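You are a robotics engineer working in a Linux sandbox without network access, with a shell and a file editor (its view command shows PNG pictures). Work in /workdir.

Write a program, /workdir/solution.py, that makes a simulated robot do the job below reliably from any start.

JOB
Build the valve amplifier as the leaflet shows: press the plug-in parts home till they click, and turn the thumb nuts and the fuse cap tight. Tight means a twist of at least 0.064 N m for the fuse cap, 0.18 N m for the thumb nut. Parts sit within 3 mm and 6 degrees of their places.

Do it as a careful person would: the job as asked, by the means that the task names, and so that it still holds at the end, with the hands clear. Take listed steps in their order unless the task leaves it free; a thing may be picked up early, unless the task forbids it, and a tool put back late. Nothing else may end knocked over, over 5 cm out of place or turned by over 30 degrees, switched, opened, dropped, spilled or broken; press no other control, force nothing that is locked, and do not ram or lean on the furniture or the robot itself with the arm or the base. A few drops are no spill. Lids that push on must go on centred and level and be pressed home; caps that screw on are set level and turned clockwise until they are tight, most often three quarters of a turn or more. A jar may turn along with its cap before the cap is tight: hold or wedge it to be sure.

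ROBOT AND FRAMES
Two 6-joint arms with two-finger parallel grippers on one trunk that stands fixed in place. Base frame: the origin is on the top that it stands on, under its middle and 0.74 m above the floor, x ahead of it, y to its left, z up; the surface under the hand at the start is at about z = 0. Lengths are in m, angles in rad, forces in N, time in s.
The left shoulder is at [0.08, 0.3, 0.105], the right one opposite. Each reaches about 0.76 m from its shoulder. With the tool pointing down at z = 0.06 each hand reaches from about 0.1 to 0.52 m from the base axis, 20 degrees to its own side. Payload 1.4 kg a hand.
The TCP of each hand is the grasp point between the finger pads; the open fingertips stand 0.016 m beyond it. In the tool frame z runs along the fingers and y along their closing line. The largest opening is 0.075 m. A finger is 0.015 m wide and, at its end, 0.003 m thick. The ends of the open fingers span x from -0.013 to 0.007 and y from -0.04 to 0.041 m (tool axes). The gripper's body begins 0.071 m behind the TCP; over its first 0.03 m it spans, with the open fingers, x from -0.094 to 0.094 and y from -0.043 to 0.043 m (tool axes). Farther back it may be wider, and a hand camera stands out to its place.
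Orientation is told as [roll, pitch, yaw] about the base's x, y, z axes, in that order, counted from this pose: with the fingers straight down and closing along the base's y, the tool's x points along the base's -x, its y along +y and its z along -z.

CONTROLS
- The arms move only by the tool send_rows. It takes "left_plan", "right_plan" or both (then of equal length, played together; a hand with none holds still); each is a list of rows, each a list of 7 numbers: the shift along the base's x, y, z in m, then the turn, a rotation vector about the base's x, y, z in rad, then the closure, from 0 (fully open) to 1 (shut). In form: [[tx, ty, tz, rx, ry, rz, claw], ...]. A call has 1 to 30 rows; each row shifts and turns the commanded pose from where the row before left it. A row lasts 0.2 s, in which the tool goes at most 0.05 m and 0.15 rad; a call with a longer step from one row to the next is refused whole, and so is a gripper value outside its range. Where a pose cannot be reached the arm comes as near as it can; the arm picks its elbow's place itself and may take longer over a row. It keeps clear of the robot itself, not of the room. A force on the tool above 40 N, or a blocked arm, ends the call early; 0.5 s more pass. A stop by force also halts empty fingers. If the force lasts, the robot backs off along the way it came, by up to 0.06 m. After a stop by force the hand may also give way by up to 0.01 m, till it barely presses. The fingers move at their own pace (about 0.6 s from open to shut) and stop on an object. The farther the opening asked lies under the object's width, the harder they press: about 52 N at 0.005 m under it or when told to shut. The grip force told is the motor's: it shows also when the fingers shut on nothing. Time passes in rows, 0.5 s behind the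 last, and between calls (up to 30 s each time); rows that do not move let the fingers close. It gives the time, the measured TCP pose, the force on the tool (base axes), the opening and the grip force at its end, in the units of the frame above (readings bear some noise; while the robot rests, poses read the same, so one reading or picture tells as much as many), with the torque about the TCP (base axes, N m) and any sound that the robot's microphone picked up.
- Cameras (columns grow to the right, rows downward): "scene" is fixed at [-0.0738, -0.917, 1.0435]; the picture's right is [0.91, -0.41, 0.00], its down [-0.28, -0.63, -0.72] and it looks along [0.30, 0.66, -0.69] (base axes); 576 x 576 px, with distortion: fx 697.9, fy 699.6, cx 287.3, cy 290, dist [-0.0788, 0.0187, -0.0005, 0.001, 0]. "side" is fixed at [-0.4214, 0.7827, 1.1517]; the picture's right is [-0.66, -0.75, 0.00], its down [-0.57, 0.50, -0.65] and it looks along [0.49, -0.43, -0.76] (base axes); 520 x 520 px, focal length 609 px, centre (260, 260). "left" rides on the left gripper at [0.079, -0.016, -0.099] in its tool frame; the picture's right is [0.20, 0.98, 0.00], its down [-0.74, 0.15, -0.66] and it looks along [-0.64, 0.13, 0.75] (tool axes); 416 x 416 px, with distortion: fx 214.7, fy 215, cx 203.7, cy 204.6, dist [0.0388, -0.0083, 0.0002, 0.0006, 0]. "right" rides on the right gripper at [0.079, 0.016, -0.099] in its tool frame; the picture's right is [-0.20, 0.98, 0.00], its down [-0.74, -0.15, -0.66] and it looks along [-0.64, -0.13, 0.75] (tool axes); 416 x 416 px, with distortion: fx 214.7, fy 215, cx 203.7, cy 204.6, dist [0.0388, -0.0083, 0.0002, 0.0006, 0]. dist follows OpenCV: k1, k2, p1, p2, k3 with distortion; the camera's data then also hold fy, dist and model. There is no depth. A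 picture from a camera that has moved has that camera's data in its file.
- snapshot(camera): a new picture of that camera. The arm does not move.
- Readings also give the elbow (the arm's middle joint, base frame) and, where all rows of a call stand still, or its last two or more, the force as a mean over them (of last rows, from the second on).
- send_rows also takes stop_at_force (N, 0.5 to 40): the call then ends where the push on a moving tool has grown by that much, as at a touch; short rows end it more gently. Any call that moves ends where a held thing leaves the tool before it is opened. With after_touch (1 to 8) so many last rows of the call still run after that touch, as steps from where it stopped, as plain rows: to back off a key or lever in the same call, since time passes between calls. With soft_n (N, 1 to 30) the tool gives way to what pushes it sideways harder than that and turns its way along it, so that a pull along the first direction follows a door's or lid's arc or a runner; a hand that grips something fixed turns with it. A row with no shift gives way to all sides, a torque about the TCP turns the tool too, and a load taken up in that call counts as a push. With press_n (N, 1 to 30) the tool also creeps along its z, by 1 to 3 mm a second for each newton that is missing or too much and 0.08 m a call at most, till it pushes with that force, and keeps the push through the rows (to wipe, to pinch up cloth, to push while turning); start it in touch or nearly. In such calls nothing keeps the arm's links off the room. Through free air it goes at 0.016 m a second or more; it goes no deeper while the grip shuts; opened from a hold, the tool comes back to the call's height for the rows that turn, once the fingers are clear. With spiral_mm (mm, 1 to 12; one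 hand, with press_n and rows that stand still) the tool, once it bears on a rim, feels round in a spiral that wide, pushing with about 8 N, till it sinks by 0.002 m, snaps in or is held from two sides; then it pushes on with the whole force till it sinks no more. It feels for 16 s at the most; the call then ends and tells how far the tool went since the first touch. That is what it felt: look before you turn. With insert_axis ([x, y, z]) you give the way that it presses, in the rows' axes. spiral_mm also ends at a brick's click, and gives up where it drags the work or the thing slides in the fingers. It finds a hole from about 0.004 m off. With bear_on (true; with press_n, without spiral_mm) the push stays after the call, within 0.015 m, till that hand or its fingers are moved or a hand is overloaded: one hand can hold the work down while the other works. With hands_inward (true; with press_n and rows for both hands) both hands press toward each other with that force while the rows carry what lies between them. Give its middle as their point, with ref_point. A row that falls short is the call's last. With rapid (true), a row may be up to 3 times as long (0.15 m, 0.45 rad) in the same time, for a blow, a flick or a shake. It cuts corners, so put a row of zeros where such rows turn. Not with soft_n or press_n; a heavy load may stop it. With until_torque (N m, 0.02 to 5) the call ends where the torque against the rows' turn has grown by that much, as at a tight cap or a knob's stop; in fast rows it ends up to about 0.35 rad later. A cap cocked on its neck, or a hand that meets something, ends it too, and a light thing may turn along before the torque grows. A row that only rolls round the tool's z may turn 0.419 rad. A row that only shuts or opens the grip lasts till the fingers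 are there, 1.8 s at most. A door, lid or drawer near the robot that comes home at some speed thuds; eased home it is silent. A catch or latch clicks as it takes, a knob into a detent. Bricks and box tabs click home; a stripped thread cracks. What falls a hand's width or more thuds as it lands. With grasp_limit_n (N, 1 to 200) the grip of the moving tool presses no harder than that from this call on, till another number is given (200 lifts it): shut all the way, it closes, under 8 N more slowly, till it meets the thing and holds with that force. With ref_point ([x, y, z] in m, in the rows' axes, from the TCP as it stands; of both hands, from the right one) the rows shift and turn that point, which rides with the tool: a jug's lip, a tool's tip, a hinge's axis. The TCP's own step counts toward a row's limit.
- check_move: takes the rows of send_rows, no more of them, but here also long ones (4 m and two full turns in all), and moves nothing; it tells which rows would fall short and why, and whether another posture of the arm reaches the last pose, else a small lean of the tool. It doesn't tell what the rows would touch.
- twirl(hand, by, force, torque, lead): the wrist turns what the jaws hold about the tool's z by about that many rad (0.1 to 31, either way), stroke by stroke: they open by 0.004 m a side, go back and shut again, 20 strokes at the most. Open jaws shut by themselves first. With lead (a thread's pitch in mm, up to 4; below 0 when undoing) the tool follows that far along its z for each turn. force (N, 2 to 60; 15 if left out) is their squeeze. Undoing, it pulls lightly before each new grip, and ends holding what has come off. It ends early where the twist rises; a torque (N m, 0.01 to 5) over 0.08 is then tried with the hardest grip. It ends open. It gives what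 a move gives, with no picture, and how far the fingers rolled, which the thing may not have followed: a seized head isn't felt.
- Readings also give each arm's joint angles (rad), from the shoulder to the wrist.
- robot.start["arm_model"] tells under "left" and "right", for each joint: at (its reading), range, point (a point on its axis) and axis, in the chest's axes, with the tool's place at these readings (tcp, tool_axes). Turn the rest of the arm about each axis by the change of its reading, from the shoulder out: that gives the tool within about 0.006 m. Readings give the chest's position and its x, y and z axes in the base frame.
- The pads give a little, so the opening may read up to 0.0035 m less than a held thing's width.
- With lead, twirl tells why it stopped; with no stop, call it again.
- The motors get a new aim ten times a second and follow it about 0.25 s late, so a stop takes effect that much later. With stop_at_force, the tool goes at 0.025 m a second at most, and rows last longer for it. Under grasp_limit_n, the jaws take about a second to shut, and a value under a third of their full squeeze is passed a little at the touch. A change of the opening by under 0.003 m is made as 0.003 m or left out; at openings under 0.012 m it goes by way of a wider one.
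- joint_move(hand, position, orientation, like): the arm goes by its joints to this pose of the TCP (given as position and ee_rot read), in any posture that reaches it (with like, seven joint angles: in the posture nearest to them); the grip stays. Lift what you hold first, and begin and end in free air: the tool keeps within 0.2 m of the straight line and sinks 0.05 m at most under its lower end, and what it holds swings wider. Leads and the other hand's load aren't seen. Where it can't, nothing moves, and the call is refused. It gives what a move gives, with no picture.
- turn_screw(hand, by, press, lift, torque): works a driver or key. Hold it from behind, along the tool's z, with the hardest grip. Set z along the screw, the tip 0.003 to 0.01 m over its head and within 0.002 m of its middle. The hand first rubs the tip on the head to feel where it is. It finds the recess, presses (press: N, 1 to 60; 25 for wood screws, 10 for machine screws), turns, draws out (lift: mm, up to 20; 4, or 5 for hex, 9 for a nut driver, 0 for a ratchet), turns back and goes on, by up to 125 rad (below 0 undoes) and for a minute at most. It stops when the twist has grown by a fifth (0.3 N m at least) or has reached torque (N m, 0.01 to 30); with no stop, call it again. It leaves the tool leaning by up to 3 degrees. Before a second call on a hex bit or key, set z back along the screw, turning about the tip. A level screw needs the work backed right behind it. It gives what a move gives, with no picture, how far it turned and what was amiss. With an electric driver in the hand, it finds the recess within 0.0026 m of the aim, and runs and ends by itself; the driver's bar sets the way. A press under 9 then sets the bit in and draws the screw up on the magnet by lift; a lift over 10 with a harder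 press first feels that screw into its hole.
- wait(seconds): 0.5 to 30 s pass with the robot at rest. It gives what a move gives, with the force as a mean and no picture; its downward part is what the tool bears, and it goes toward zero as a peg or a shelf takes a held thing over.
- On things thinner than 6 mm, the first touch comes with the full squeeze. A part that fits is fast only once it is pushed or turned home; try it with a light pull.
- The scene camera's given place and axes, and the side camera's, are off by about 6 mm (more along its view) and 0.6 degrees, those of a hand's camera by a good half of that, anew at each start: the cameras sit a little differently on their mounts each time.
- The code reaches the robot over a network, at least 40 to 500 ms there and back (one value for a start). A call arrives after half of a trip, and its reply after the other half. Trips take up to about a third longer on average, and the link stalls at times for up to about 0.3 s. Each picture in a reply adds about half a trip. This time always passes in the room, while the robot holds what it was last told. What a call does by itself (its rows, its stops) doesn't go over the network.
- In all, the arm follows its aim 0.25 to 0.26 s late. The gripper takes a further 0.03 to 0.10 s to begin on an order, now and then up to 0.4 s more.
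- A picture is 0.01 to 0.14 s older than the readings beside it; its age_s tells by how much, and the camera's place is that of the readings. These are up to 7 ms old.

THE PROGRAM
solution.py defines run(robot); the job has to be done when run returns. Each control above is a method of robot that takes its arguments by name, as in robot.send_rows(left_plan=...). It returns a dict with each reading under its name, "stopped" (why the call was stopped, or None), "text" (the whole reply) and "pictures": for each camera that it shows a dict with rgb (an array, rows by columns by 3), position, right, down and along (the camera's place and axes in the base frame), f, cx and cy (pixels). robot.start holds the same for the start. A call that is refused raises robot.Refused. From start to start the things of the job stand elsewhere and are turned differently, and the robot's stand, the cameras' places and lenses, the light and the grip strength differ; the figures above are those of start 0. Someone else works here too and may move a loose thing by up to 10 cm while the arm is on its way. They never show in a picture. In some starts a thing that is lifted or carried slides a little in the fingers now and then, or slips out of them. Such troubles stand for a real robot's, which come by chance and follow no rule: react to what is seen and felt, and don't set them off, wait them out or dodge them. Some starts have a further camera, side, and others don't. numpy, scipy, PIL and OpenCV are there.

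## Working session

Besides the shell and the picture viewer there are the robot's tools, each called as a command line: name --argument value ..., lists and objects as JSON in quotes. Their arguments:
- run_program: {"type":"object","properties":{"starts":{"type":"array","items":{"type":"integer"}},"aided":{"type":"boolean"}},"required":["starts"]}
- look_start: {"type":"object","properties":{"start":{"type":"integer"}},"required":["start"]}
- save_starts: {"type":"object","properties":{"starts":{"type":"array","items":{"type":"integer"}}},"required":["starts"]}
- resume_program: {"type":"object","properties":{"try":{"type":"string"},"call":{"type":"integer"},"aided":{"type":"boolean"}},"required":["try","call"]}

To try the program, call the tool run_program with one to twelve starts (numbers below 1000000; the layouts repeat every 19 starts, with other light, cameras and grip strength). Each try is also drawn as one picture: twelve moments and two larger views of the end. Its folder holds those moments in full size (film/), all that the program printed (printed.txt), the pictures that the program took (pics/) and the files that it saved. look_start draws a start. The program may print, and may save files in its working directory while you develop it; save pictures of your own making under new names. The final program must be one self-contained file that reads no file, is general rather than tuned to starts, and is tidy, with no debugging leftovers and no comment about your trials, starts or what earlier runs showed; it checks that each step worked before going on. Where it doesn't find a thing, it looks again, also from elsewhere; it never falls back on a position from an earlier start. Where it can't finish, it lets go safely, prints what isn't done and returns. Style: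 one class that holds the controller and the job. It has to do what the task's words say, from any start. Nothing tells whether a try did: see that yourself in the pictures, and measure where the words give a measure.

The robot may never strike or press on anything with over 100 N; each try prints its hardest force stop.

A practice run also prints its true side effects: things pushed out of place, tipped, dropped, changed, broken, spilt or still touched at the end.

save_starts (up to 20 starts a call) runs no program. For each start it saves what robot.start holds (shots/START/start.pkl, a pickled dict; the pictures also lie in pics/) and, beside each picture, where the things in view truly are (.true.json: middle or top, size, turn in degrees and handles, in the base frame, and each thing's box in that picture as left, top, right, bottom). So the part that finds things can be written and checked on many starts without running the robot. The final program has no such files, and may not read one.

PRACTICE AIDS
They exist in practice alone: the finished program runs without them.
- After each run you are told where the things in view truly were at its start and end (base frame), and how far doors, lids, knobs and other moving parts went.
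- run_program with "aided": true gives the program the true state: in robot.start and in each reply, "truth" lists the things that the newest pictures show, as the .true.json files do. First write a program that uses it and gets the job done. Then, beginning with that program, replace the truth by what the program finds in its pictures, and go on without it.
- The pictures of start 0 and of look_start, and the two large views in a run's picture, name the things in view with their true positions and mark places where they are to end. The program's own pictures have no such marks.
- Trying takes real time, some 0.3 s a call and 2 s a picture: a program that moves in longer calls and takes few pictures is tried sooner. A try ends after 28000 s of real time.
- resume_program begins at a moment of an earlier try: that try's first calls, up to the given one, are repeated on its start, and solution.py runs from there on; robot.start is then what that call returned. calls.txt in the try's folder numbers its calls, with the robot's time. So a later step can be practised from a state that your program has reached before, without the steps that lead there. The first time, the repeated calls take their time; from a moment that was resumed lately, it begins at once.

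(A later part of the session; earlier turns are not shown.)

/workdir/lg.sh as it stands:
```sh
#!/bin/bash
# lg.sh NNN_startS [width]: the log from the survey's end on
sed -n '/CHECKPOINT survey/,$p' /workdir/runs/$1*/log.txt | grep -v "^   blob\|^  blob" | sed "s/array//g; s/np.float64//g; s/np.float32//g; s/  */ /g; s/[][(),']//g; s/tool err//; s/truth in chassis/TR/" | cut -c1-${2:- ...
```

run_program --starts '[123,124,125,126,127,128,129,130,131,132,133,134]' --aided false

```text
start 123: the program ran to its end; ended at 2707 s after 1518 calls; force stops 0; side effects: none; picture: runs/036_start123/film.png
truly, at the start (base frame, m): amplifier chassis middle [0.32, 0.23, 0.055], turned -90.0 degrees; ceramic fuse middle [0.32, 0.48, 0.024], turned -90.0 degrees; output transformer middle [0.316, -0.311, 0.021], turned -125.0 degrees; output transformer middle [0.492, 0.146, 0.021], turned 162.0 degrees; valve guard middle [0.449, -0.23, 0.017], turned -1.0 degrees; rectifier valve middle [0.439, 0.447, 0.015], turned 113.0 degrees; fuse cap middle [0.251, -0.057, 0.012], turned 23.0 degrees; input valve middle [0.227, 0.492, 0.011], turned -71.0 degrees; output valve middle [0.522, 0.357, 0.011], turned -137.0 degrees; screening can middle [0.203, 0.568, 0.013], turned 93.0 degrees; capacitor middle [0.504, 0.447, 0.018], turned 15.0 degrees; fluted knob middle [0.076, -0.052, 0.01], turned -92.0 degrees; thumb nut middle [0.548, -0.063, 0.007], turned 13.0 degrees; thumb nut middle [0.044, 0.066, 0.007], turned -172.0 degrees; input valve middle [0.132, 0.454, 0.011], turned 42.0 degrees; output valve middle [0.151, 0.352, 0.011], turned -8.0 degrees
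truly, at the end (base frame, m): amplifier chassis middle [0.32, 0.23, 0.055], turned -90.0 degrees; ceramic fuse middle [0.332, 0.365, 0.068], turned -117.0 degrees; output transformer middle [0.396, 0.348, 0.073], turned -23.0 degrees; output transformer middle [0.396, 0.112, 0.073], turned 143.0 degrees; valve guard middle [0.275, 0.23, 0.09], turned 90.0 degrees; rectifier valve middle [0.332, 0.23, 0.095], turned -92.0 degrees; fuse cap middle [0.332, 0.365, 0.076], turned -18.0 degrees; input valve middle [0.275, 0.259, 0.08], turned 154.0 degrees; output valve middle [0.275, 0.318, 0.092], turned -175.0 degrees; screening can middle [0.275, 0.201, 0.084], turned -116.0 degrees; capacitor middle [0.332, 0.292, 0.078], turned -174.0 degrees; fluted knob middle [0.228, 0.172, 0.062], turned 106.0 degrees; thumb nut middle [0.275, 0.375, 0.1], turned 16.0 degrees; thumb nut middle [0.395, 0.348, 0.101], turned -105.0 degrees; input valve middle [0.275, 0.201, 0.08], turned 138.0 degrees; output valve middle [0.275, 0.142, 0.092], turned -175.0 degrees
Trouble: the capacitor does not get down to the mat.
fitted 20
wall 3103 cpu 76 calls 1518 pics 200

start 124: the program ran to its end; ended at 3010 s after 1676 calls; force stops 0; side effects: none; picture: runs/036_start124/film.png
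truly, at the start (base frame, m): amplifier chassis middle [0.373, 0.24, 0.055], turned -179.0 degrees; ceramic fuse middle [0.366, 0.437, 0.024], turned -80.0 degrees; output transformer middle [0.374, 0.058, 0.021], turned 72.0 degrees; output transformer middle [0.471, -0.052, 0.021], turned -125.0 degrees; valve guard middle [0.337, -0.215, 0.017], turned -3.0 degrees; rectifier valve middle [0.28, 0.559, 0.015], turned 163.0 degrees; fuse cap middle [0.257, 0.007, 0.012], turned 103.0 degrees; input valve middle [0.058, 0.638, 0.011], turned -47.0 degrees; output valve middle [0.255, 0.63, 0.011], turned 174.0 degrees; screening can middle [0.348, 0.687, 0.013], turned 81.0 degrees; capacitor middle [0.514, 0.589, 0.018], turned 55.0 degrees; fluted knob middle [0.36, -0.135, 0.01], turned -139.0 degrees; thumb nut middle [0.161, 0.223, 0.007], turned 59.0 degrees; thumb nut middle [0.356, -0.019, 0.007], turned 105.0 degrees; input valve middle [0.201, 0.461, 0.011], turned 159.0 degrees; output valve middle [0.152, 0.357, 0.011], turned -157.0 degrees
truly, at the end (base frame, m): amplifier chassis middle [0.373, 0.24, 0.055], turned -179.0 degrees; output transformer middle [0.257, 0.163, 0.073], turned 69.0 degrees; output transformer middle [0.493, 0.167, 0.073], turned 146.0 degrees; valve guard middle [0.371, 0.285, 0.09], turned -179.0 degrees; rectifier valve middle [0.373, 0.228, 0.095], turned -84.0 degrees; fuse cap middle [0.508, 0.23, 0.076], turned -108.0 degrees; input valve middle [0.343, 0.284, 0.08], turned 9.0 degrees; output valve middle [0.284, 0.284, 0.092], turned 176.0 degrees; screening can middle [0.401, 0.285, 0.084], turned -125.0 degrees; capacitor middle [0.311, 0.227, 0.078], turned -107.0 degrees; fluted knob middle [0.43, 0.333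, 0.062], turned -99.0 degrees; thumb nut middle [0.517, 0.287, 0.1], turned 23.0 degrees; thumb nut middle [0.227, 0.283, 0.1], turned 148.0 degrees; input valve middle [0.401, 0.285, 0.08], turned -74.0 degrees; output valve middle [0.46, 0.286, 0.092], turned 138.0 degrees; screening can middle [0.343, 0.284, 0.084], turned 86.0 degrees
Trouble: the left arm was stopped: stopped in row 4 (left hand): the held thing left the tool; the commanded pose is now the measured one.
Trouble: the capacitor has slid in the right hand.
Trouble: the can is not where it was.
fitted 20
wall 3539 cpu 81 calls 1676 pics 217

start 125: the program ran to its end; ended at 2732 s after 1427 calls; force stops 0; side effects: none; picture: runs/036_start125/film.png
truly, at the start (base frame, m): amplifier chassis middle [0.32, -0.17, 0.055], turned -90.0 degrees; output transformer middle [0.495, -0.313, 0.021], turned -116.0 degrees; output transformer middle [0.498, -0.471, 0.021], turned 79.0 degrees; valve guard middle [0.362, -0.61, 0.017], turned 0.0 degrees; rectifier valve middle [0.575, 0.074, 0.015], turned -117.0 degrees; fuse cap middle [0.163, -0.339, 0.012], turned -119.0 degrees; input valve middle [0.142, 0.279, 0.011], turned -14.0 degrees; output valve middle [0.476, 0.159, 0.011], turned -135.0 degrees; screening can middle [0.124, 0.024, 0.013], turned 107.0 degrees; capacitor middle [0.567, 0.144, 0.018], turned 153.0 degrees; fluted knob middle [0.355, -0.383, 0.01], turned -49.0 degrees; thumb nut middle [0.481, -0.098, 0.007], turned 152.0 degrees; thumb nut middle [0.284, -0.426, 0.007], turned 130.0 degrees; input valve middle [0.141, -0.086, 0.011], turned 93.0 degrees; output valve middle [0.475, 0.296, 0.011], turned 180.0 degrees; screening can middle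 [0.394, 0.267, 0.013], turned -53.0 degrees
truly, at the end (base frame, m): amplifier chassis middle [0.32, -0.17, 0.055], turned -90.0 degrees; output transformer middle [0.395, -0.288, 0.073], turned -89.0 degrees; output transformer middle [0.395, -0.053, 0.073], turned 118.0 degrees; valve guard middle [0.274, -0.169, 0.09], turned 90.0 degrees; rectifier valve middle [0.332, -0.17, 0.095], turned 87.0 degrees; fuse cap middle [0.332, -0.035, 0.076], turned 63.0 degrees; input valve middle [0.275, -0.141, 0.08], turned 39.0 degrees; output valve middle [0.275, -0.082, 0.092], turned 39.0 degrees; screening can middle [0.275, -0.199, 0.084], turned 114.0 degrees; capacitor middle [0.332, -0.108, 0.078], turned -164.0 degrees; fluted knob middle [0.228, -0.228, 0.062], turned 89.0 degrees; thumb nut middle [0.275, -0.315, 0.1], turned -140.0 degrees; thumb nut middle [0.395, -0.288, 0.101], turned 7.0 degrees; output valve middle [0.275, -0.258, 0.092], turned 11.0 degrees; screening can middle [0.275, -0.141, 0.084], turned 126.0 degrees; capacitor middle [0.332, -0.232, 0.078], turned 90.0 degrees
Trouble: the capacitor is not where it was.
fitted 20
wall 3122 cpu 91 calls 1427 pics 200

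start 126: the program ran to its end; ended at 3292 s after 1650 calls; force stops 0; side effects: none; picture: runs/036_start126/film.png
truly, at the start (base frame, m): amplifier chassis middle [0.325, 0.156, 0.055], turned -171.0 degrees; ceramic fuse middle [0.326, 0.37, 0.024], turned -96.0 degrees; output transformer middle [0.416, -0.124, 0.021], turned -58.0 degrees; output transformer middle [0.301, -0.165, 0.021], turned -135.0 degrees; valve guard middle [0.382, -0.292, 0.017], turned 4.0 degrees; rectifier valve middle [0.038, 0.444, 0.015], turned 72.0 degrees; fuse cap middle [0.226, -0.045, 0.012], turned -122.0 degrees; input valve middle [0.494, 0.348, 0.011], turned 131.0 degrees; output valve middle [0.25, 0.456, 0.011], turned 1.0 degrees; screening can middle [0.177, 0.416, 0.013], turned -80.0 degrees; capacitor middle [0.557, 0.5, 0.018], turned 68.0 degrees; fluted knob middle [0.211, -0.206, 0.01], turned -158.0 degrees; thumb nut middle [0.117, -0.185, 0.007], turned 30.0 degrees; input valve middle [0.056, 0.5, 0.011], turned 144.0 degrees; output valve middle [0.387, 0.625, 0.011], turned 53.0 degrees; screening can middle [0.138, 0.431, 0.013], turned 157.0 degrees
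truly, at the end (base frame, m): amplifier chassis middle [0.325, 0.156, 0.055], turned -171.0 degrees; output transformer middle [0.454, 0.1, 0.073], turned -161.0 degrees; output transformer middle [0.22, 0.064, 0.073], turned -70.0 degrees; valve guard middle [0.317, 0.201, 0.09], turned 9.0 degrees; rectifier valve middle [0.327, 0.144, 0.095], turned -156.0 degrees; fuse cap middle [0.46, 0.165, 0.076], turned -30.0 degrees; input valve middle [0.289, 0.196, 0.08], turned 12.0 degrees; output valve middle [0.231, 0.187, 0.092], turned 169.0 degrees; screening can middle [0.347, 0.205, 0.084], turned -68.0 degrees; capacitor middle [0.388, 0.154, 0.078], turned -23.0 degrees; fluted knob middle [0.253, 0.238, 0.062], turned -117.0 degrees; thumb nut middle [0.175, 0.178, 0.1], turned 75.0 degrees; input valve middle [0.347, 0.205, 0.08], turned -92.0 degrees; output valve middle [0.405, 0.214, 0.092], turned -176.0 degrees; screening can middle [0.289, 0.196, 0.084], turned -140.0 degrees; capacitor middle [0.266, 0.134, 0.078], turned -88.0 degrees
Trouble: the nut slipped out of the left hand.
Trouble: the can is not where it was.
Trouble: the can is not where it was.
fitted 20
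wall 3808 cpu 83 calls 1650 pics 225

start 127: the program ran to its end; ended at 3346 s after 1588 calls; force stops 0; side effects: none; picture: runs/036_start127/film.png
truly, at the start (base frame, m): amplifier chassis middle [0.32, -0.17, 0.055], turned -90.0 degrees; output transformer middle [0.37, -0.403, 0.021], turned -117.0 degrees; output transformer middle [0.516, -0.449, 0.021], turned -100.0 degrees; valve guard middle [0.383, -0.638, 0.017], turned -14.0 degrees; rectifier valve middle [0.509, -0.124, 0.015], turned 78.0 degrees; fuse cap middle [0.5, -0.295, 0.012], turned -66.0 degrees; input valve middle [0.533, 0.283, 0.011], turned 173.0 degrees; output valve middle [0.468, 0.088, 0.011], turned -41.0 degrees; screening can middle [0.167, 0.245, 0.013], turned -46.0 degrees; capacitor middle [0.514, -0.019, 0.018], turned 131.0 degrees; fluted knob middle [0.394, -0.481, 0.01], turned -105.0 degrees; thumb nut middle [0.518, -0.213, 0.007], turned -61.0 degrees; thumb nut middle [0.152, -0.55, 0.007], turned -13.0 degrees; input valve middle [0.472, 0.22, 0.011], turned -33.0 degrees; output valve middle [0.105, 0.143, 0.011], turned 107.0 degrees; screening can middle [0.236, 0.045, 0.013], turned -72.0 degrees
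truly, at the end (base frame, m): amplifier chassis middle [0.32, -0.17, 0.055], turned -90.0 degrees; output transformer middle [0.395, -0.289, 0.073], turned 130.0 degrees; output transformer middle [0.396, -0.052, 0.073], turned -66.0 degrees; valve guard middle [0.276, -0.171, 0.09], turned 90.0 degrees; rectifier valve middle [0.332, -0.17, 0.095], turned 98.0 degrees; fuse cap middle [0.332, -0.035, 0.076], turned -174.0 degrees; input valve middle [0.275, -0.141, 0.08], turned 41.0 degrees; output valve middle [0.275, -0.082, 0.092], turned 43.0 degrees; screening can middle [0.275, -0.141, 0.084], turned 172.0 degrees; capacitor middle [0.332, -0.232, 0.078], turned 34.0 degrees; fluted knob middle [0.228, -0.228, 0.062], turned 24.0 degrees; thumb nut middle [0.275, -0.025, 0.1], turned 17.0 degrees; thumb nut middle [0.395, -0.288, 0.101], turned -152.0 degrees; output valve middle [0.275, -0.258, 0.092], turned 12.0 degrees; screening can middle [0.275, -0.199, 0.084], turned 108.0 degrees; capacitor middle [0.332, -0.108, 0.078], turned -1.0 degrees
Trouble: the capacitor is not where it was.
Trouble: something is in the way of the right hand.
Trouble: the nut does not go into its place.
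fitted 20
wall 3917 cpu 85 calls 1588 pics 217

start 128: the program ran to its end; ended at 2793 s after 1509 calls; force stops 0; side effects: none; picture: runs/036_start128/film.png
truly, at the start (base frame, m): amplifier chassis middle [0.306, -0.265, 0.055], turned -90.0 degrees; output transformer middle [0.442, -0.517, 0.021], turned -173.0 degrees; output transformer middle [0.596, -0.587, 0.021], turned -100.0 degrees; valve guard middle [0.389, -0.741, 0.017], turned -25.0 degrees; rectifier valve middle [0.548, -0.006, 0.015], turned -87.0 degrees; fuse cap middle [0.216, -0.62, 0.012], turned 78.0 degrees; input valve middle [0.234, 0.109, 0.011], turned -1.0 degrees; output valve middle [0.291, 0.193, 0.011], turned 36.0 degrees; screening can middle [0.16, -0.055, 0.013], turned 47.0 degrees; capacitor middle [0.531, 0.103, 0.018], turned 58.0 degrees; fluted knob middle [0.251, -0.468, 0.01], turned 68.0 degrees; thumb nut middle [0.498, -0.17, 0.007], turned 136.0 degrees; thumb nut middle [0.466, -0.299, 0.007], turned -11.0 degrees; input valve middle [0.071, -0.142, 0.011], turned 132.0 degrees; output valve middle [0.179, 0.047, 0.011], turned 156.0 degrees; screening can middle [0.483, -0.021, 0.013], turned -159.0 degrees
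truly, at the end (base frame, m): amplifier chassis middle [0.306, -0.265, 0.055], turned -90.0 degrees; output transformer middle [0.381, -0.383, 0.073], turned -175.0 degrees; output transformer middle [0.382, -0.147, 0.073], turned 45.0 degrees; valve guard middle [0.26, -0.264, 0.09], turned -90.0 degrees; rectifier valve middle [0.318, -0.265, 0.095], turned 86.0 degrees; fuse cap middle [0.319, -0.13, 0.076], turned 173.0 degrees; input valve middle [0.261, -0.293, 0.08], turned -41.0 degrees; output valve middle [0.262, -0.176, 0.092], turned 38.0 degrees; screening can middle [0.261, -0.293, 0.084], turned -74.0 degrees; capacitor middle [0.318, -0.203, 0.078], turned -158.0 degrees; fluted knob middle [0.214, -0.322, 0.062], turned 95.0 degrees; thumb nut middle [0.26, -0.409, 0.1], turned -150.0 degrees; thumb nut middle [0.382, -0.147, 0.101], turned -171.0 degrees; input valve middle [0.261, -0.235, 0.08], turned -124.0 degrees; output valve middle [0.26, -0.352, 0.092], turned 165.0 degrees; screening can middle [0.261, -0.235, 0.084], turned 114.0 degrees
Trouble: something is in the way of the left hand.
Trouble: the right hand missed the guard.
Trouble: the knob is not where it was.
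fitted 20
wall 3248 cpu 82 calls 1509 pics 219

start 129: the program ran to its end; ended at 3891 s after 1910 calls; force stops 0; side effects: none; picture: runs/036_start129/film.png
truly, at the start (base frame, m): amplifier chassis middle [0.379, -0.145, 0.055], turned -91.0 degrees; output transformer middle [0.42, -0.403, 0.021], turned 135.0 degrees; output transformer middle [0.617, -0.461, 0.021], turned -126.0 degrees; valve guard middle [0.421, -0.598, 0.017], turned -11.0 degrees; rectifier valve middle [0.441, 0.096, 0.015], turned 91.0 degrees; fuse cap middle [0.501, -0.34, 0.012], turned 4.0 degrees; input valve middle [0.225, -0.031, 0.011], turned 23.0 degrees; output valve middle [0.118, 0.006, 0.011], turned -51.0 degrees; screening can middle [0.505, 0.094, 0.013], turned -161.0 degrees; capacitor middle [0.525, 0.164, 0.018], turned 147.0 degrees; fluted knob middle [0.496, -0.488, 0.01], turned 53.0 degrees; thumb nut middle [0.261, -0.416, 0.007], turned -8.0 degrees; thumb nut middle [0.138, -0.482, 0.007], turned 137.0 degrees; input valve middle [0.216, -0.105, 0.011], turned 95.0 degrees; output valve middle [0.238, 0.296, 0.011], turned -108.0 degrees; screening can middle [0.271, 0.156, 0.013], turned 62.0 degrees
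truly, at the end (base frame, m): amplifier chassis middle [0.379, -0.145, 0.055], turned -91.0 degrees; output transformer middle [0.453, -0.264, 0.073], turned 28.0 degrees; output transformer middle [0.456, -0.028, 0.073], turned 132.0 degrees; valve guard middle [0.334, -0.144, 0.09], turned 89.0 degrees; rectifier valve middle [0.391, -0.145, 0.095], turned -17.0 degrees; fuse cap middle [0.393, -0.01, 0.076], turned -90.0 degrees; output valve middle [0.336, -0.056, 0.092], turned 42.0 degrees; screening can middle [0.334, -0.173, 0.084], turned -11.0 degrees; capacitor middle [0.39, -0.207, 0.078], turned -3.0 degrees; fluted knob middle [0.288, -0.086, 0.062], turned -18.0 degrees; thumb nut middle [0.453, -0.264, 0.101], turned 98.0 degrees; thumb nut middle [0.336, 0.001, 0.1], turned -87.0 degrees; input valve middle [0.334, -0.173, 0.08], turned 142.0 degrees; output valve middle [0.333, -0.232, 0.092], turned -62.0 degrees; screening can middle [0.335, -0.115, 0.084], turned -47.0 degrees; capacitor middle [0.392, -0.083, 0.078], turned -20.0 degrees
Trouble: the left arm was stopped: stopped in row 12 (left hand): the held thing left the tool; the commanded pose is now the measured one.
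Trouble: no capacitor is to be seen.
fitted 20
wall 4026 cpu 219 calls 1910 pics 370

start 130: the program ran to its end; ended at 2799 s after 1379 calls; force stops 0; side effects: none; picture: runs/036_start130/film.png
truly, at the start (base frame, m): amplifier chassis middle [0.32, -0.07, 0.055], turned -90.0 degrees; output transformer middle [0.49, -0.052, 0.021], turned 141.0 degrees; output transformer middle [0.357, -0.348, 0.021], turned -149.0 degrees; valve guard middle [0.299, -0.487, 0.017], turned -2.0 degrees; rectifier valve middle [0.563, 0.187, 0.015], turned 36.0 degrees; fuse cap middle [0.473, -0.336, 0.012], turned -5.0 degrees; input valve middle [0.286, 0.122, 0.011], turned -26.0 degrees; output valve middle [0.506, 0.06, 0.011], turned -174.0 degrees; screening can middle [0.085, 0.066, 0.013], turned 81.0 degrees; capacitor middle [0.547, 0.323, 0.018], turned 151.0 degrees; fluted knob middle [0.46, -0.554, 0.01], turned 18.0 degrees; thumb nut middle [0.436, -0.41, 0.007], turned -96.0 degrees; thumb nut middle [0.529, -0.34, 0.007], turned 152.0 degrees; input valve middle [0.443, 0.329, 0.011], turned 43.0 degrees; output valve middle [0.163, 0.283, 0.011], turned 133.0 degrees; screening can middle [0.255, 0.249, 0.013], turned -44.0 degrees
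truly, at the end (base frame, m): amplifier chassis middle [0.32, -0.07, 0.055], turned -90.0 degrees; output transformer middle [0.396, 0.048, 0.073], turned 15.0 degrees; output transformer middle [0.396, -0.189, 0.073], turned 114.0 degrees; valve guard middle [0.275, -0.071, 0.09], turned 90.0 degrees; rectifier valve middle [0.332, -0.07, 0.095], turned 129.0 degrees; fuse cap middle [0.332, 0.065, 0.076], turned 52.0 degrees; input valve middle [0.275, -0.099, 0.08], turned -43.0 degrees; output valve middle [0.275, -0.158, 0.092], turned 46.0 degrees; screening can middle [0.275, -0.099, 0.084], turned 106.0 degrees; capacitor middle [0.332, -0.008, 0.078], turned 137.0 degrees; fluted knob middle [0.228, -0.012, 0.062], turned -33.0 degrees; thumb nut middle [0.395, -0.188, 0.101], turned 145.0 degrees; thumb nut middle [0.395, 0.048, 0.101], turned 175.0 degrees; input valve middle [0.275, -0.041, 0.08], turned 161.0 degrees; output valve middle [0.275, 0.018, 0.092], turned -125.0 degrees; screening can middle [0.275, -0.041, 0.084], turned 148.0 degrees
fitted 20
wall 3296 cpu 62 calls 1379 pics 170

start 131: the program ran to its end; ended at 2639 s after 1360 calls; force stops 0; side effects: none; picture: runs/036_start131/film.png
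truly, at the start (base frame, m): amplifier chassis middle [0.258, 0.012, 0.055], turned 71.0 degrees; output transformer middle [0.478, -0.167, 0.021], turned -94.0 degrees; output transformer middle [0.631, -0.297, 0.021], turned -142.0 degrees; valve guard middle [0.462, -0.42, 0.017], turned 0.0 degrees; rectifier valve middle [0.434, 0.248, 0.015], turned 56.0 degrees; fuse cap middle [0.248, -0.392, 0.012], turned 100.0 degrees; input valve middle [0.208, 0.474, 0.011], turned 82.0 degrees; output valve middle [0.613, 0.435, 0.011], turned -174.0 degrees; screening can middle [0.184, 0.265, 0.013], turned -168.0 degrees; capacitor middle [0.191, 0.399, 0.018], turned 117.0 degrees; fluted knob middle [0.208, -0.237, 0.01], turned 10.0 degrees; thumb nut middle [0.436, -0.235, 0.007], turned 172.0 degrees; thumb nut middle [0.294, -0.229, 0.007], turned -26.0 degrees; input valve middle [0.335, 0.534, 0.011], turned 25.0 degrees; output valve middle [0.384, 0.451, 0.011], turned -89.0 degrees; screening can middle [0.47, 0.45, 0.013], turned -151.0 degrees
truly, at the end (base frame, m): amplifier chassis middle [0.258, 0.012, 0.055], turned 71.0 degrees; output transformer middle [0.226, 0.148, 0.073], turned -73.0 degrees; output transformer middle [0.148, -0.075, 0.073], turned 58.0 degrees; valve guard middle [0.3, -0.003, 0.09], turned 71.0 degrees; rectifier valve middle [0.247, 0.016, 0.095], turned 155.0 degrees; fuse cap middle [0.203, -0.112, 0.076], turned 138.0 degrees; input valve middle [0.291, -0.03, 0.08], turned -76.0 degrees; output valve middle [0.272, -0.086, 0.092], turned 67.0 degrees; screening can middle [0.31, 0.025, 0.084], turned 144.0 degrees; capacitor middle [0.267, 0.075, 0.078], turned 151.0 degrees; fluted knob middle [0.364, 0.037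, 0.062], turned -71.0 degrees; thumb nut middle [0.348, 0.135, 0.1], turned -146.0 degrees; thumb nut middle [0.149, -0.075, 0.101], turned 15.0 degrees; input valve middle [0.31, 0.025, 0.08], turned -64.0 degrees; output valve middle [0.329, 0.081, 0.092], turned -63.0 degrees; screening can middle [0.291, -0.03, 0.084], turned 139.0 degrees
fitted 20
wall 3076 cpu 67 calls 1360 pics 177

start 132: the program ran to its end; ended at 3089 s after 1493 calls; force stops 0; side effects: none; picture: runs/036_start132/film.png
truly, at the start (base frame, m): amplifier chassis middle [0.311, 0.03, 0.055], turned -89.0 degrees; ceramic fuse middle [0.32, 0.28, 0.024], turned -90.0 degrees; output transformer middle [0.273, -0.291, 0.021], turned 126.0 degrees; output transformer middle [0.576, -0.305, 0.021], turned 153.0 degrees; valve guard middle [0.342, -0.403, 0.017], turned 0.0 degrees; rectifier valve middle [0.519, 0.06, 0.015], turned 89.0 degrees; fuse cap middle [0.453, -0.174, 0.012], turned -170.0 degrees; input valve middle [0.243, 0.27, 0.011], turned -17.0 degrees; output valve middle [0.438, 0.511, 0.011], turned 16.0 degrees; screening can middle [0.143, 0.479, 0.013], turned -168.0 degrees; capacitor middle [0.157, 0.338, 0.018], turned 138.0 degrees; fluted knob middle [0.306, -0.497, 0.01], turned 60.0 degrees; thumb nut middle [0.489, -0.248, 0.007], turned 38.0 degrees; thumb nut middle [0.409, -0.19, 0.007], turned -79.0 degrees; input valve middle [0.225, 0.409, 0.011], turned 121.0 degrees; output valve middle [0.317, 0.533, 0.011], turned 134.0 degrees
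truly, at the end (base frame, m): amplifier chassis middle [0.311, 0.03, 0.055], turned -89.0 degrees; output transformer middle [0.388, -0.088, 0.073], turned 158.0 degrees; output transformer middle [0.385, 0.149, 0.073], turned 31.0 degrees; valve guard middle [0.265, 0.03, 0.09], turned 91.0 degrees; rectifier valve middle [0.323, 0.03, 0.095], turned -100.0 degrees; fuse cap middle [0.321, 0.165, 0.076], turned 141.0 degrees; input valve middle [0.266, 0.0, 0.08], turned 170.0 degrees; output valve middle [0.267, -0.059, 0.092], turned 45.0 degrees; screening can middle [0.265, 0.058, 0.084], turned 147.0 degrees; capacitor middle [0.322, 0.092, 0.078], turned 3.0 degrees; fluted knob middle [0.22, -0.029, 0.062], turned -137.0 degrees; thumb nut middle [0.264, 0.174, 0.1], turned -8.0 degrees; thumb nut middle [0.268, -0.116, 0.1], turned -72.0 degrees; input valve middle [0.265, 0.058, 0.08], turned -123.0 degrees; output valve middle [0.265, 0.117, 0.092], turned -176.0 degrees; screening can middle [0.266, 0.0, 0.084], turned 143.0 degrees
Trouble: the input valve is not where it was.
Trouble: the hands cannot meet to pass on the output valve.
fitted 20
wall 3494 cpu 77 calls 1493 pics 197

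start 133: the program ran to its end; ended at 2704 s after 1532 calls; force stops 0; side effects: none; picture: runs/036_start133/film.png
truly, at the start (base frame, m): amplifier chassis middle [0.29, 0.108, 0.055], turned -7.0 degrees; ceramic fuse middle [0.319, 0.387, 0.024], turned -88.0 degrees; output transformer middle [0.466, -0.401, 0.021], turned -89.0 degrees; output transformer middle [0.32, -0.152, 0.021], turned 16.0 degrees; valve guard middle [0.356, -0.312, 0.017], turned -1.0 degrees; rectifier valve middle [0.339, 0.598, 0.015], turned -174.0 degrees; fuse cap middle [0.161, -0.104, 0.012], turned 77.0 degrees; input valve middle [0.26, 0.288, 0.011], turned 60.0 degrees; output valve middle [0.204, 0.366, 0.011], turned -134.0 degrees; screening can middle [0.115, 0.566, 0.013], turned 10.0 degrees; capacitor middle [0.455, 0.614, 0.018], turned -12.0 degrees; fluted knob middle [0.366, -0.062, 0.01], turned -146.0 degrees; thumb nut middle [0.39, -0.207, 0.007], turned 49.0 degrees; thumb nut middle [0.428, -0.078, 0.007], turned -24.0 degrees; input valve middle [0.451, 0.335, 0.011], turned -170.0 degrees; output valve middle [0.554, 0.529, 0.011], turned 10.0 degrees
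truly, at the end (base frame, m): amplifier chassis middle [0.29, 0.108, 0.055], turned -7.0 degrees; output transformer middle [0.182, 0.198, 0.073], turned -141.0 degrees; output transformer middle [0.417, 0.167, 0.073], turned 56.0 degrees; valve guard middle [0.285, 0.063, 0.09], turned 173.0 degrees; rectifier valve middle [0.292, 0.12, 0.095], turned -92.0 degrees; fuse cap middle [0.158, 0.137, 0.076], turned -12.0 degrees; input valve middle [0.256, 0.067, 0.08], turned 72.0 degrees; output valve middle [0.372, 0.052, 0.092], turned -68.0 degrees; screening can middle [0.313, 0.06, 0.084], turned 14.0 degrees; capacitor middle [0.353, 0.112, 0.078], turned -81.0 degrees; fluted knob middle [0.336, 0.009, 0.062], turned -152.0 degrees; thumb nut middle [0.14, 0.082, 0.1], turned 121.0 degrees; input valve middle [0.313, 0.06, 0.08], turned -129.0 degrees; output valve middle [0.197, 0.075, 0.092], turned 20.0 degrees; screening can middle [0.256, 0.067, 0.084], turned -21.0 degrees; capacitor middle [0.23, 0.128, 0.078], turned -84.0 degrees
Trouble: the capacitor has slid in the right hand.
Trouble: the can is not where it was.
fitted 20
wall 3251 cpu 67 calls 1532 pics 199

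start 134: the program ran to its end; ended at 2971 s after 1389 calls; force stops 0; side effects: none; picture: runs/036_start134/film.png
truly, at the start (base frame, m): amplifier chassis middle [0.304, 0.105, 0.055], turned 5.0 degrees; ceramic fuse middle [0.303, 0.382, 0.024], turned -89.0 degrees; output transformer middle [0.488, -0.224, 0.021], turned -65.0 degrees; output transformer middle [0.198, -0.152, 0.021], turned 166.0 degrees; valve guard middle [0.36, -0.31, 0.017], turned 0.0 degrees; rectifier valve middle [0.164, 0.421, 0.015], turned -116.0 degrees; fuse cap middle [0.388, -0.078, 0.012], turned -172.0 degrees; input valve middle [0.1, 0.562, 0.011], turned -154.0 degrees; output valve middle [0.47, 0.439, 0.011], turned -130.0 degrees; screening can middle [0.208, 0.54, 0.013], turned 61.0 degrees; capacitor middle [0.319, 0.609, 0.018], turned 111.0 degrees; fluted knob middle [0.512, -0.009, 0.01], turned 175.0 degrees; thumb nut middle [0.437, -0.145, 0.007], turned -154.0 degrees; thumb nut middle [0.452, -0.072, 0.007], turned -138.0 degrees; input valve middle [0.064, 0.445, 0.011], turned -69.0 degrees; output valve middle [0.229, 0.294, 0.011], turned 9.0 degrees
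truly, at the end (base frame, m): amplifier chassis middle [0.304, 0.105, 0.055], turned 5.0 degrees; output transformer middle [0.181, 0.17, 0.073], turned -129.0 degrees; output transformer middle [0.415, 0.19, 0.073], turned -125.0 degrees; valve guard middle [0.307, 0.061, 0.09], turned 5.0 degrees; rectifier valve middle [0.303, 0.117, 0.095], turned 35.0 degrees; fuse cap middle [0.168, 0.106, 0.076], turned -93.0 degrees; input valve middle [0.279, 0.058, 0.08], turned 176.0 degrees; output valve middle [0.22, 0.053, 0.092], turned 67.0 degrees; screening can middle [0.279, 0.058, 0.084], turned 150.0 degrees; capacitor middle [0.241, 0.112, 0.078], turned 173.0 degrees; fluted knob middle [0.254, 0.009, 0.062], turned -155.0 degrees; thumb nut middle [0.18, 0.17, 0.101], turned 5.0 degrees; thumb nut middle [0.452, 0.073, 0.1], turned 91.0 degrees; input valve middle [0.337, 0.063, 0.08], turned 50.0 degrees; output valve middle [0.396, 0.068, 0.092], turned -71.0 degrees; screening can middle [0.337, 0.063, 0.084], turned 32.0 degrees
Trouble: the hands cannot meet to pass on the capacitor.
fitted 20
wall 3313 cpu 62 calls 1389 pics 185
```

```bash
cd /workdir && ls runs/036_start123 runs/036_start123/film | head -60 | tr '\n' ' '; echo; for s in $(seq 123 134); do echo "== $s"; grep -h "^TROUBLE" runs/036_start$s/log.txt | sed "s/[][',]//g" | cut -c1-220; done
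```

```text
runs/036_start123: calls.txt calls_log.txt dev.pkl film film.png log.txt pics printed.txt solution.py state_can0.pkl state_can1.pkl state_capacitor0.pkl state_capacitor1.pkl state_fuse0.pkl state_fusecap0.pkl state_guard0.pkl state_inputvalve0.pkl state_inputvalve1.pkl state_knob0.pkl state_knob1.pkl state_nut0.pkl state_nut1.pkl state_nut2.pkl state_nut3.pkl state_outputvalve0.pkl state_outputvalve1.pkl state_rectifier0.pkl state_survey.pkl state_transformer0.pkl state_transformer1.pkl views.pkl  runs/036_start123/film: 00_0s.png 01_53s.png 02_140s.png 03_237s.png 04_366s.png 05_709s.png 06_877s.png 07_1200s.png 08_1478s.png 09_1829s.png 10_2496s.png 11_2707s.png 
== 123
TROUBLE n 694 the capacitor does not get down to the mat do_step do_step fetch relay set_down
== 124
TROUBLE n 172 the left arm was stopped: stopped in row 4 (left hand): the held thing left the tool; the commanded pose is now the measured one do_step do_step fetch pick_up look_from travel
TROUBLE n 684 the capacitor has slid in the right hand do_step do_step fetch pick_up check_load
TROUBLE n 1145 the can is not where it was do_step do_step fetch pick_up
== 125
TROUBLE n 681 the capacitor is not where it was do_step do_step fetch inspect
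== 126
TROUBLE n 302 the nut slipped out of the left hand do_step do_step fetch pick_up check_load
TROUBLE n 1096 the can is not where it was do_step do_step fetch pick_up
TROUBLE n 1158 the can is not where it was do_step do_step fetch inspect
== 127
TROUBLE n 688 the capacitor is not where it was do_step do_step fetch pick_up
TROUBLE n 1041 something is in the way of the right hand do_step do_step fetch relay pick_up close_in
TROUBLE n 1351 the nut does not go into its place do_step do_step insert
== 128
TROUBLE n 892 something is in the way of the left hand do_step do_step fetch pick_up close_in
TROUBLE n 1075 the right hand missed the guard do_step do_step fetch relay pick_up close_on
TROUBLE n 1422 the knob is not where it was do_step do_step fetch pick_up
== 129
TROUBLE n 734 the left arm was stopped: stopped in row 12 (left hand): the held thing left the tool; the commanded pose is now the measured one do_step do_step fetch hand_over travel
TROUBLE n 1109 no capacitor is to be seen do_step do_step fetch
== 130
== 131
== 132
TROUBLE n 812 the input valve is not where it was do_step do_step fetch pick_up
TROUBLE n 958 the hands cannot meet to pass on the output valve do_step do_step fetch hand_over plan_meeting
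== 133
TROUBLE n 605 the capacitor has slid in the right hand do_step do_step fetch hand_over check_load
TROUBLE n 1027 the can is not where it was do_step do_step fetch pick_up
== 134
TROUBLE n 594 the hands cannot meet to pass on the capacitor do_step do_step fetch hand_over plan_meeting
```

View /workdir/runs/036_start129/film.png

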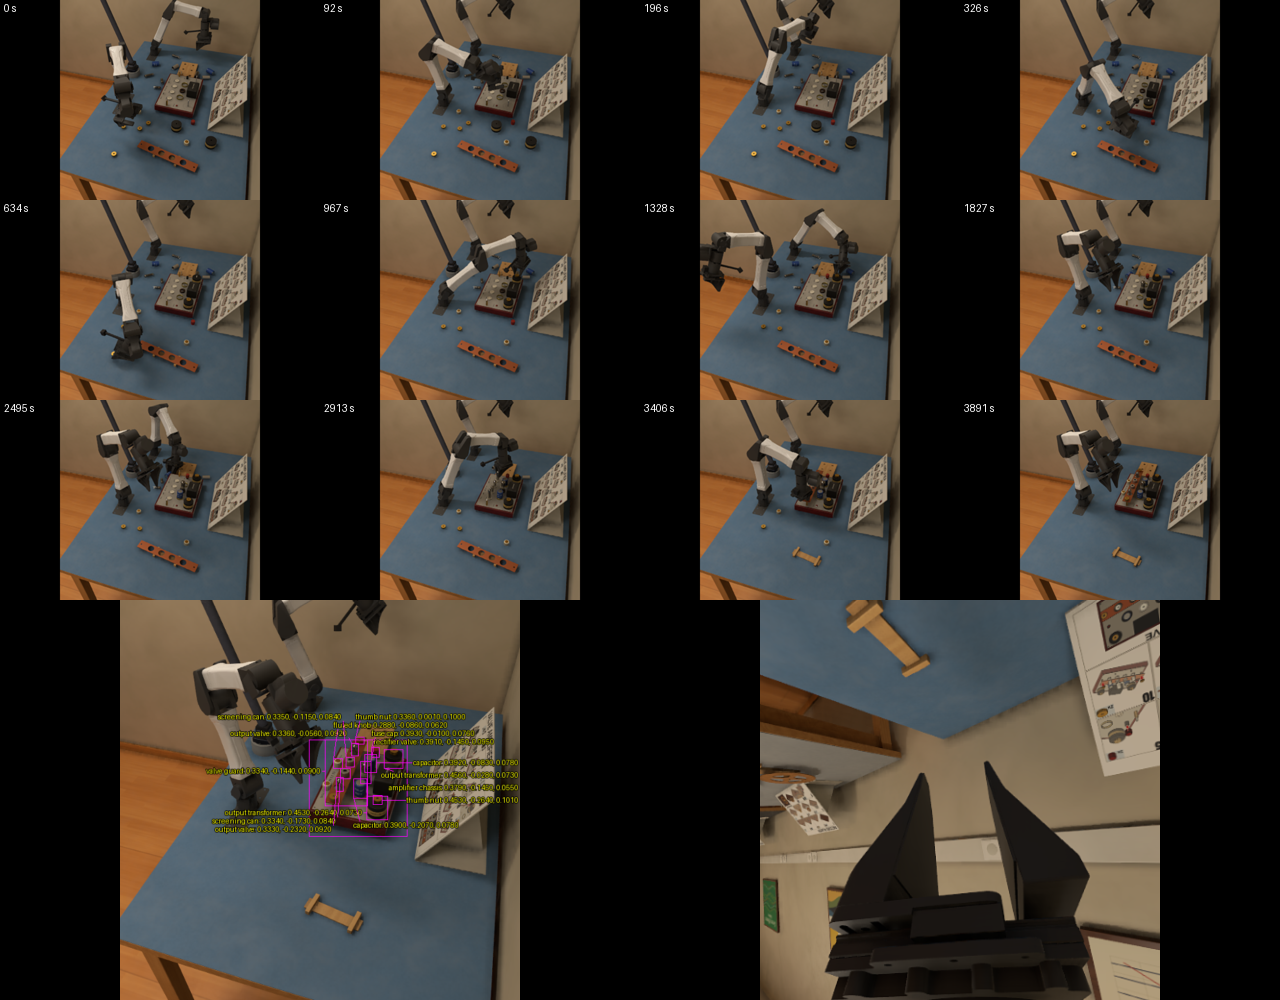

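```bash
cd /workdir && echo 129; ./lg.sh 036_start129 170 | awk '/===== capacitor/{f=1} /===== input valve 0/{f=0} f' | grep -v "^ *stroke\|^press\|sight\|in hand" | head -60; grep -n "blob" runs/036_start129/log.txt | sed -n '20,75p' | cut -c1-90 | sed 's/ *blob//' | tr '\n' ';'
```

```text
129
===== capacitor 0 t 1411.1
CHECKPOINT capacitor0 call 721
 fits capacitor {left: 0 inf right: 0 0.1}
 route capacitor left 0.1
 ends capacitor 2.5184288358587494
 route capacitor left 0.1
 locate capacitor 1.63 1.0
 pick fit capacitor -0. 0. -0.1 -0.1 0.4 -0.2 0.48 201
 TEXT n 734 send_rows stopped in row 12 left hand: the held thing left the tool; the commanded pose is now the measured one
TROUBLE n 734 the left arm was stopped: stopped in row 12 left hand: the held thing left the tool; the commanded pose is now the measured one do_step do_step fetch hand_o
 guard 0.77 level 0.73 askew 0.75  0. 0. -1. -0.1 0.6 0.8 0.73 1742
 cradle 2 0.29 -0. -0. 0.1 0.8 0.2 -0.  0.62 437
 guard 0.79 level 0.73 askew 0.76  0. -0. -1.1 -0.1 -0. 1.5 0.73 2288
 cradle 2 0.29 -0. -0. 0. -0.2 0.2 0.  0.62 383
SURVEY {capacitor: -1}
===== capacitor 0 t 1850.2
 fits capacitor {left: 0 inf right: 0 0.1}
 route capacitor left 0.5
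 ends capacitor 0.7778315321745812
 route capacitor left 0.5
 locate capacitor 0.93 1.0
 pick fit capacitor  0. 0. -0.7 -0.4 -0.2 -0.6 0.64 115
 spare capacitor 0.028
 bring capacitor 0.3
set down n 946 mid  2.8 0.5 88.2 TR None F -0.6 1.2 6.6 M -11. 7. -5. w 33.8 
2.0N -1.4 0.1 -0.52.0N -7.7 2.4 -0.73.3N 3.8 -3.6 -1.00.5N -2.2 -0.5 -2.1lower n 952 mid -2.6 1.5 84.7 TR None F -0.4 -0.9 -1.8 M  1. -5. 7. w 33.8 
2.0N 0.8 0.6 -2.1lower n 956 mid -2.9 1.6 79.5 TR None F 3.4 0.2 9.3 M  0. 10. 1. w 33.8 
felt True n 956 mid -2.9 1.6 79.5 TR None F 3.4 0.2 9.3 M  0. 10. 1. w 33.8 
===== capacitor 1 t 1958.2
CHECKPOINT capacitor1 call 962
 fits capacitor {left: 6 4.4 right: 0 0.6}
 guard 0.80 level 0.67 askew 0.68  0. 0. -1. -0.6 -0.7 0.6 0.67 2349
 cradle 2 0.29 -0. -0. 0. -0.7 -0.9 -0.  0.59 368
 guard 0.81 level 0.62 askew 0.71  1.8 0.1 -1. 14.4 -0.6 5.  0.71 2393
 cradle 2 0.29 -0. -0. 0.1 -0.3 0.2 -0.  0.58 366
SURVEY {capacitor: -1}
TROUBLE n 1109 no capacitor is to be seen do_step do_step fetch
===== capacitor 1 t 2315.0
 fits capacitor {left: 6 4.4 right: 0 0.6}
 guard 0.79 level 0.79 askew 0.82  0. -0. -1.1 0.1 -0.4 2.6 0.79 1440
 cradle 2 0.29 -0. -0. 0.4 -0.9 0.1 0.  0.64 190
SURVEY {}
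 route capacitor left 1.1
 ends capacitor 4.987486766644712
 route capacitor left 1.1
 locate capacitor 0.99 1.0
 pick fit capacitor  0. -0. -0.1 0.5 0.2 -0.4 0.48 179
 spare capacitor 0.04
 bring capacitor 0.7
set down n 1212 mid  1.8 -3.9 85.  TR None F  2.8 3.6 12.6 M -9. 34. 0. w 33.1 
2.0N -2.0 -3.0 0.52.0N -5.0 -1.5 0.43.7N 3.7 -1.6 -0.32.4N -3.5 -0.1 -3.9lower n 1220 mid  1.2 0.8 76.4 TR None F 2.3 4.4 9.6 M -3. 15. -5. w 33.1 
felt True n 1220 mid  1.2 0.8 76.4 TR None F 2.3 4.4 9.6 M -3. 15. -5. w 33.1 
208: [258.1  37.4] 1875 None;209: [276.7 156.9] 1640 ('can', 2647, 0);210: [121.2   9.7] 980 ('output valve', 1536, 0);211: [224.3 -27.7] 719 ('input valve', 901, 0);212: [296.4  60.7] 308 ('nut', 184, 0);213: [258.2  38.3] 1852 None;214: [296.1  94.8] 936 ('output valve', 1169, 0);215: [121.4   8.9] 1003 ('output valve', 1375, 0);216: [243.4 297. ] 1128 ('output valve', 1414, 0);219: [530.4 162.5] 2152 ('capacitor', 2384, 0);220: [257.3  39.9] 1784 None;221: [273.  154.8] 1420 ('can', 2202, 0);222: [509.3  94.4] 1344 ('can', 2202, 0);223: [121.1  10. ] 1008 ('output valve', 1097, 0);224: [243.5 296.8] 1000 ('output valve', 1409, 0);225: [ 495.2 -490.3] 908 ('knob', 1714, 1);226: [ 176.7 -347.8] 764 ('knob', 706, 1);227: [ 226.6 -470.7] 736 ('nut', 1559, -1);228: [ 135.1 -482.1] 660 ('nut', 1264, 1);229: [224.5 -27.9] 652 ('input valve', 1052, 0);230: [ 215.8 -105.7] 620 ('input valve', 1184, 0);233: [528.2 163. ] 1956 ('capacitor', 2613, 0);234: [258.5  41.4] 1788 None;235: [272.7 154.6] 1456 ('can', 2202, 0);236: [509.5  94.2] 1364 ('can', 2384, 0);237: [121.7  10.2] 1032 ('output valve', 1097, 0);238: [244.  296.8] 1016 ('output valve', 1409, 0);239: [ 495.6 -490.2] 864 ('knob', 1738, 1);240: [ 176.7 -347.9] 764 ('knob', 1329, 1);241: [ 227.  -470.7] 756 ('nut',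 1576, 1);242: [ 213.3 -104.6] 692 ('input valve', 1007, 0);243: [224.2 -27.9] 672 ('input valve', 1052, 0);244: [ 135.4 -482.6] 648 ('nut', 1640, 1);274: [509.4  93. ] 1472 ('can', 2297, 0);275: [258.5  44.4] 1416 None;276: [272.6 155.4] 1356 ('can', 2111, 0);277: [ 177.4 -347.6] 1216 ('knob', 1446, 1);278: [245.4 296.8] 1088 ('output valve', 1308, 0);279: [121.3   9.4] 1072 ('output valve', 1952, 0);280: [226.4 -26.7] 804 ('input valve', 1077, 0);281: [ 495.7 -489.2] 724 ('knob', 1707, 1);282: [ 213.6 -104.8] 716 ('input valve', 1312, 0);283: [ 228.6 -470. ] 712 ('nut', 1666, 1);284: [ 136.1 -482.8] 668 ('nut', 1624, 1);287: [258.3  44.8] 1432 None;288: [509.1  93. ] 1396 ('can', 2559, 0);289: [272.9 155.4] 1368 ('can', 2244, 0);290: [245.6 297.2] 1104 ('output valve', 1551, 0);291: [121.3   9.6] 1064 ('output valve', 2076, 0);292: [ 177.4 -348. ] 860 ('knob', 1729, 1);293: [ 495.8 -489.8] 756 ('knob', 1707, 1);294: [225.7 -25.6] 756 ('input valve', 1077, 0);295: [ 228.6 -469.9] 724 ('nut', 1689, 1);296: [ 213.8 -104.8] 724 ('input valve', 1303, 0);297: [ 136.3 -482.7] 648 ('nut', 1732, 1);298: [ 399.9 -195.7] 468 None;
```

```bash
cd /workdir && echo 127; ./lg.sh 036_start127 330 | awk '/===== nut 2/{f=1} /===== knob 0/{f=0} f' | grep -v "^ *stroke\|^press\|sight" | head -60
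```

```text
127
===== nut 2 t 2483.7
CHECKPOINT nut2 call 1181
 fits nut {left: 0 inf right: 0 0.7}
 route nut right 0.8
 locate nut 3.03 1.0
 pick fit nut  0. -0. -0. -0.4 -0.4 0.2 0.90 99
 in hand nut  0. 0.1 -0. -0.7 0.3 -0.7 0.84 64
 bring nut 0.9
 in hand nut -0. -0.1 -0. -0.7 0.3 -0.7 0.31 65
 in hand nut -0. -0. -0. -0.8 0.1 -0.6 0.16 64
set down n 1205 mid  1. 1.7 106.1 TR None F 5. 1.8 8.8 M -9. 20. -2. w 24.4 
felt True n 1207 mid  0.9 1.2 105.7 TR None F  4.9 0.5 13.3 M -3. 14. -1. w 24.4 
===== nut 3 t 2747.7
CHECKPOINT nut3 call 1295
 fits nut {left: 0 1.6 right: 0 1.0}
 route nut right 1.3
 locate nut 3.1 1.0
 pick fit nut  0. -0. -0. 0.6 0.2 -0.1 0.74 98
 in hand nut  0. -0.5 -0. -0.7 0.6 0.1 0.83 65
 bring nut 0.7
 in hand nut -0. -0. -0. 1.1 0.9 0.9 0.13 67
 in hand nut -0. -0.1 -0. 1.5 1. 1.1 0.15 68
set down n 1317 mid  -0.3 -1.7 113.6 TR None F 2.7 5.1 4.9 M -4. 7. -1. w 24.6 
2.0N -1.9 -0.2 -0.52.0N -18.6 6.0 -5.2felt False n 1319 mid -10.1 -16.1 108.3 TR None F  0.6 -0.5 2.3 M -6. -1. 6. w 24.6 
 bring nut 0.7
 in hand nut -0. -0. -0. 0.1 0.5 0.4 0.06 65
 in hand nut -0. -0.1 -0. 1.3 0.4 0.8 0.13 68
set down n 1333 mid  0.2 -2.3 113.4 TR None F  0.6 3.5 10.9 M 0. 3. 6. w 24.6 
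2.0N -2.2 -0.8 -0.52.0N -20.1 9.3 -6.8felt False n 1335 mid -14.6 -15.8 106.6 TR None F 3.1 4.1 1.2 M -7. -4. 2. w 24.6 
 bring nut 1.0
 in hand nut -0. -0. -0. 0.5 0.6 0.7 0.06 67
 in hand nut -0. -0.2 -0. 1.8 0.6 1.2 0.07 68
set down n 1347 mid  0.8 -2. 113.4 TR None F 0.6 3.4 6.8 M -7. 8. 3. w 24.6 
2.0N -2.1 -1.2 -0.42.0N -20.5 8.0 -5.2felt False n 1349 mid -13.7 -16.5 108.2 TR None F  0.4 -2.1 0.9 M -5. -8. 4. w 24.6 
TROUBLE n 1351 the nut does not go into its place do_step do_step insert
 spot nut 0.0 1 0
===== nut 3 t 2880.8
 fits nut {left: 0 1.6 right: 0 1.0}
 route nut right 1.0
 locate nut 2.81 1.0
 pick fit nut -0. -0. -0. -0.6 0.4 0.1 0.94 99
 in hand nut  0. 0.2 -0. -0.6 0.4 -0.  0.71 65
 bring nut 1.2
 in hand nut  0. 0. -0. -0.5 0.4 -0.2 0.18 65
 in hand nut -0. -0. 0. 1. 0.4 0.8 0.21 66
set down n 1394 mid  0.8 -2.7 110.7 TR None F -0.9 1.8 14.6 M -4. 1. 5. w 24.4 
2.0N -1.7 -1.3 0.12.0N -4.5 0.3 0.43.3N 3.2 -0.8 -0.61.8N -1.1 -1.3 -5.0lower n 1400 mid  0.1 1.5 105.1 TR None F 1.4 4.2 9.6 M -23. 20. -7. w 24.4 
felt True n 1400 mid  0.1 1.5 105.1 TR None F 1.4 4.2 9.6 M -23. 20. -7. w 24.4 
```

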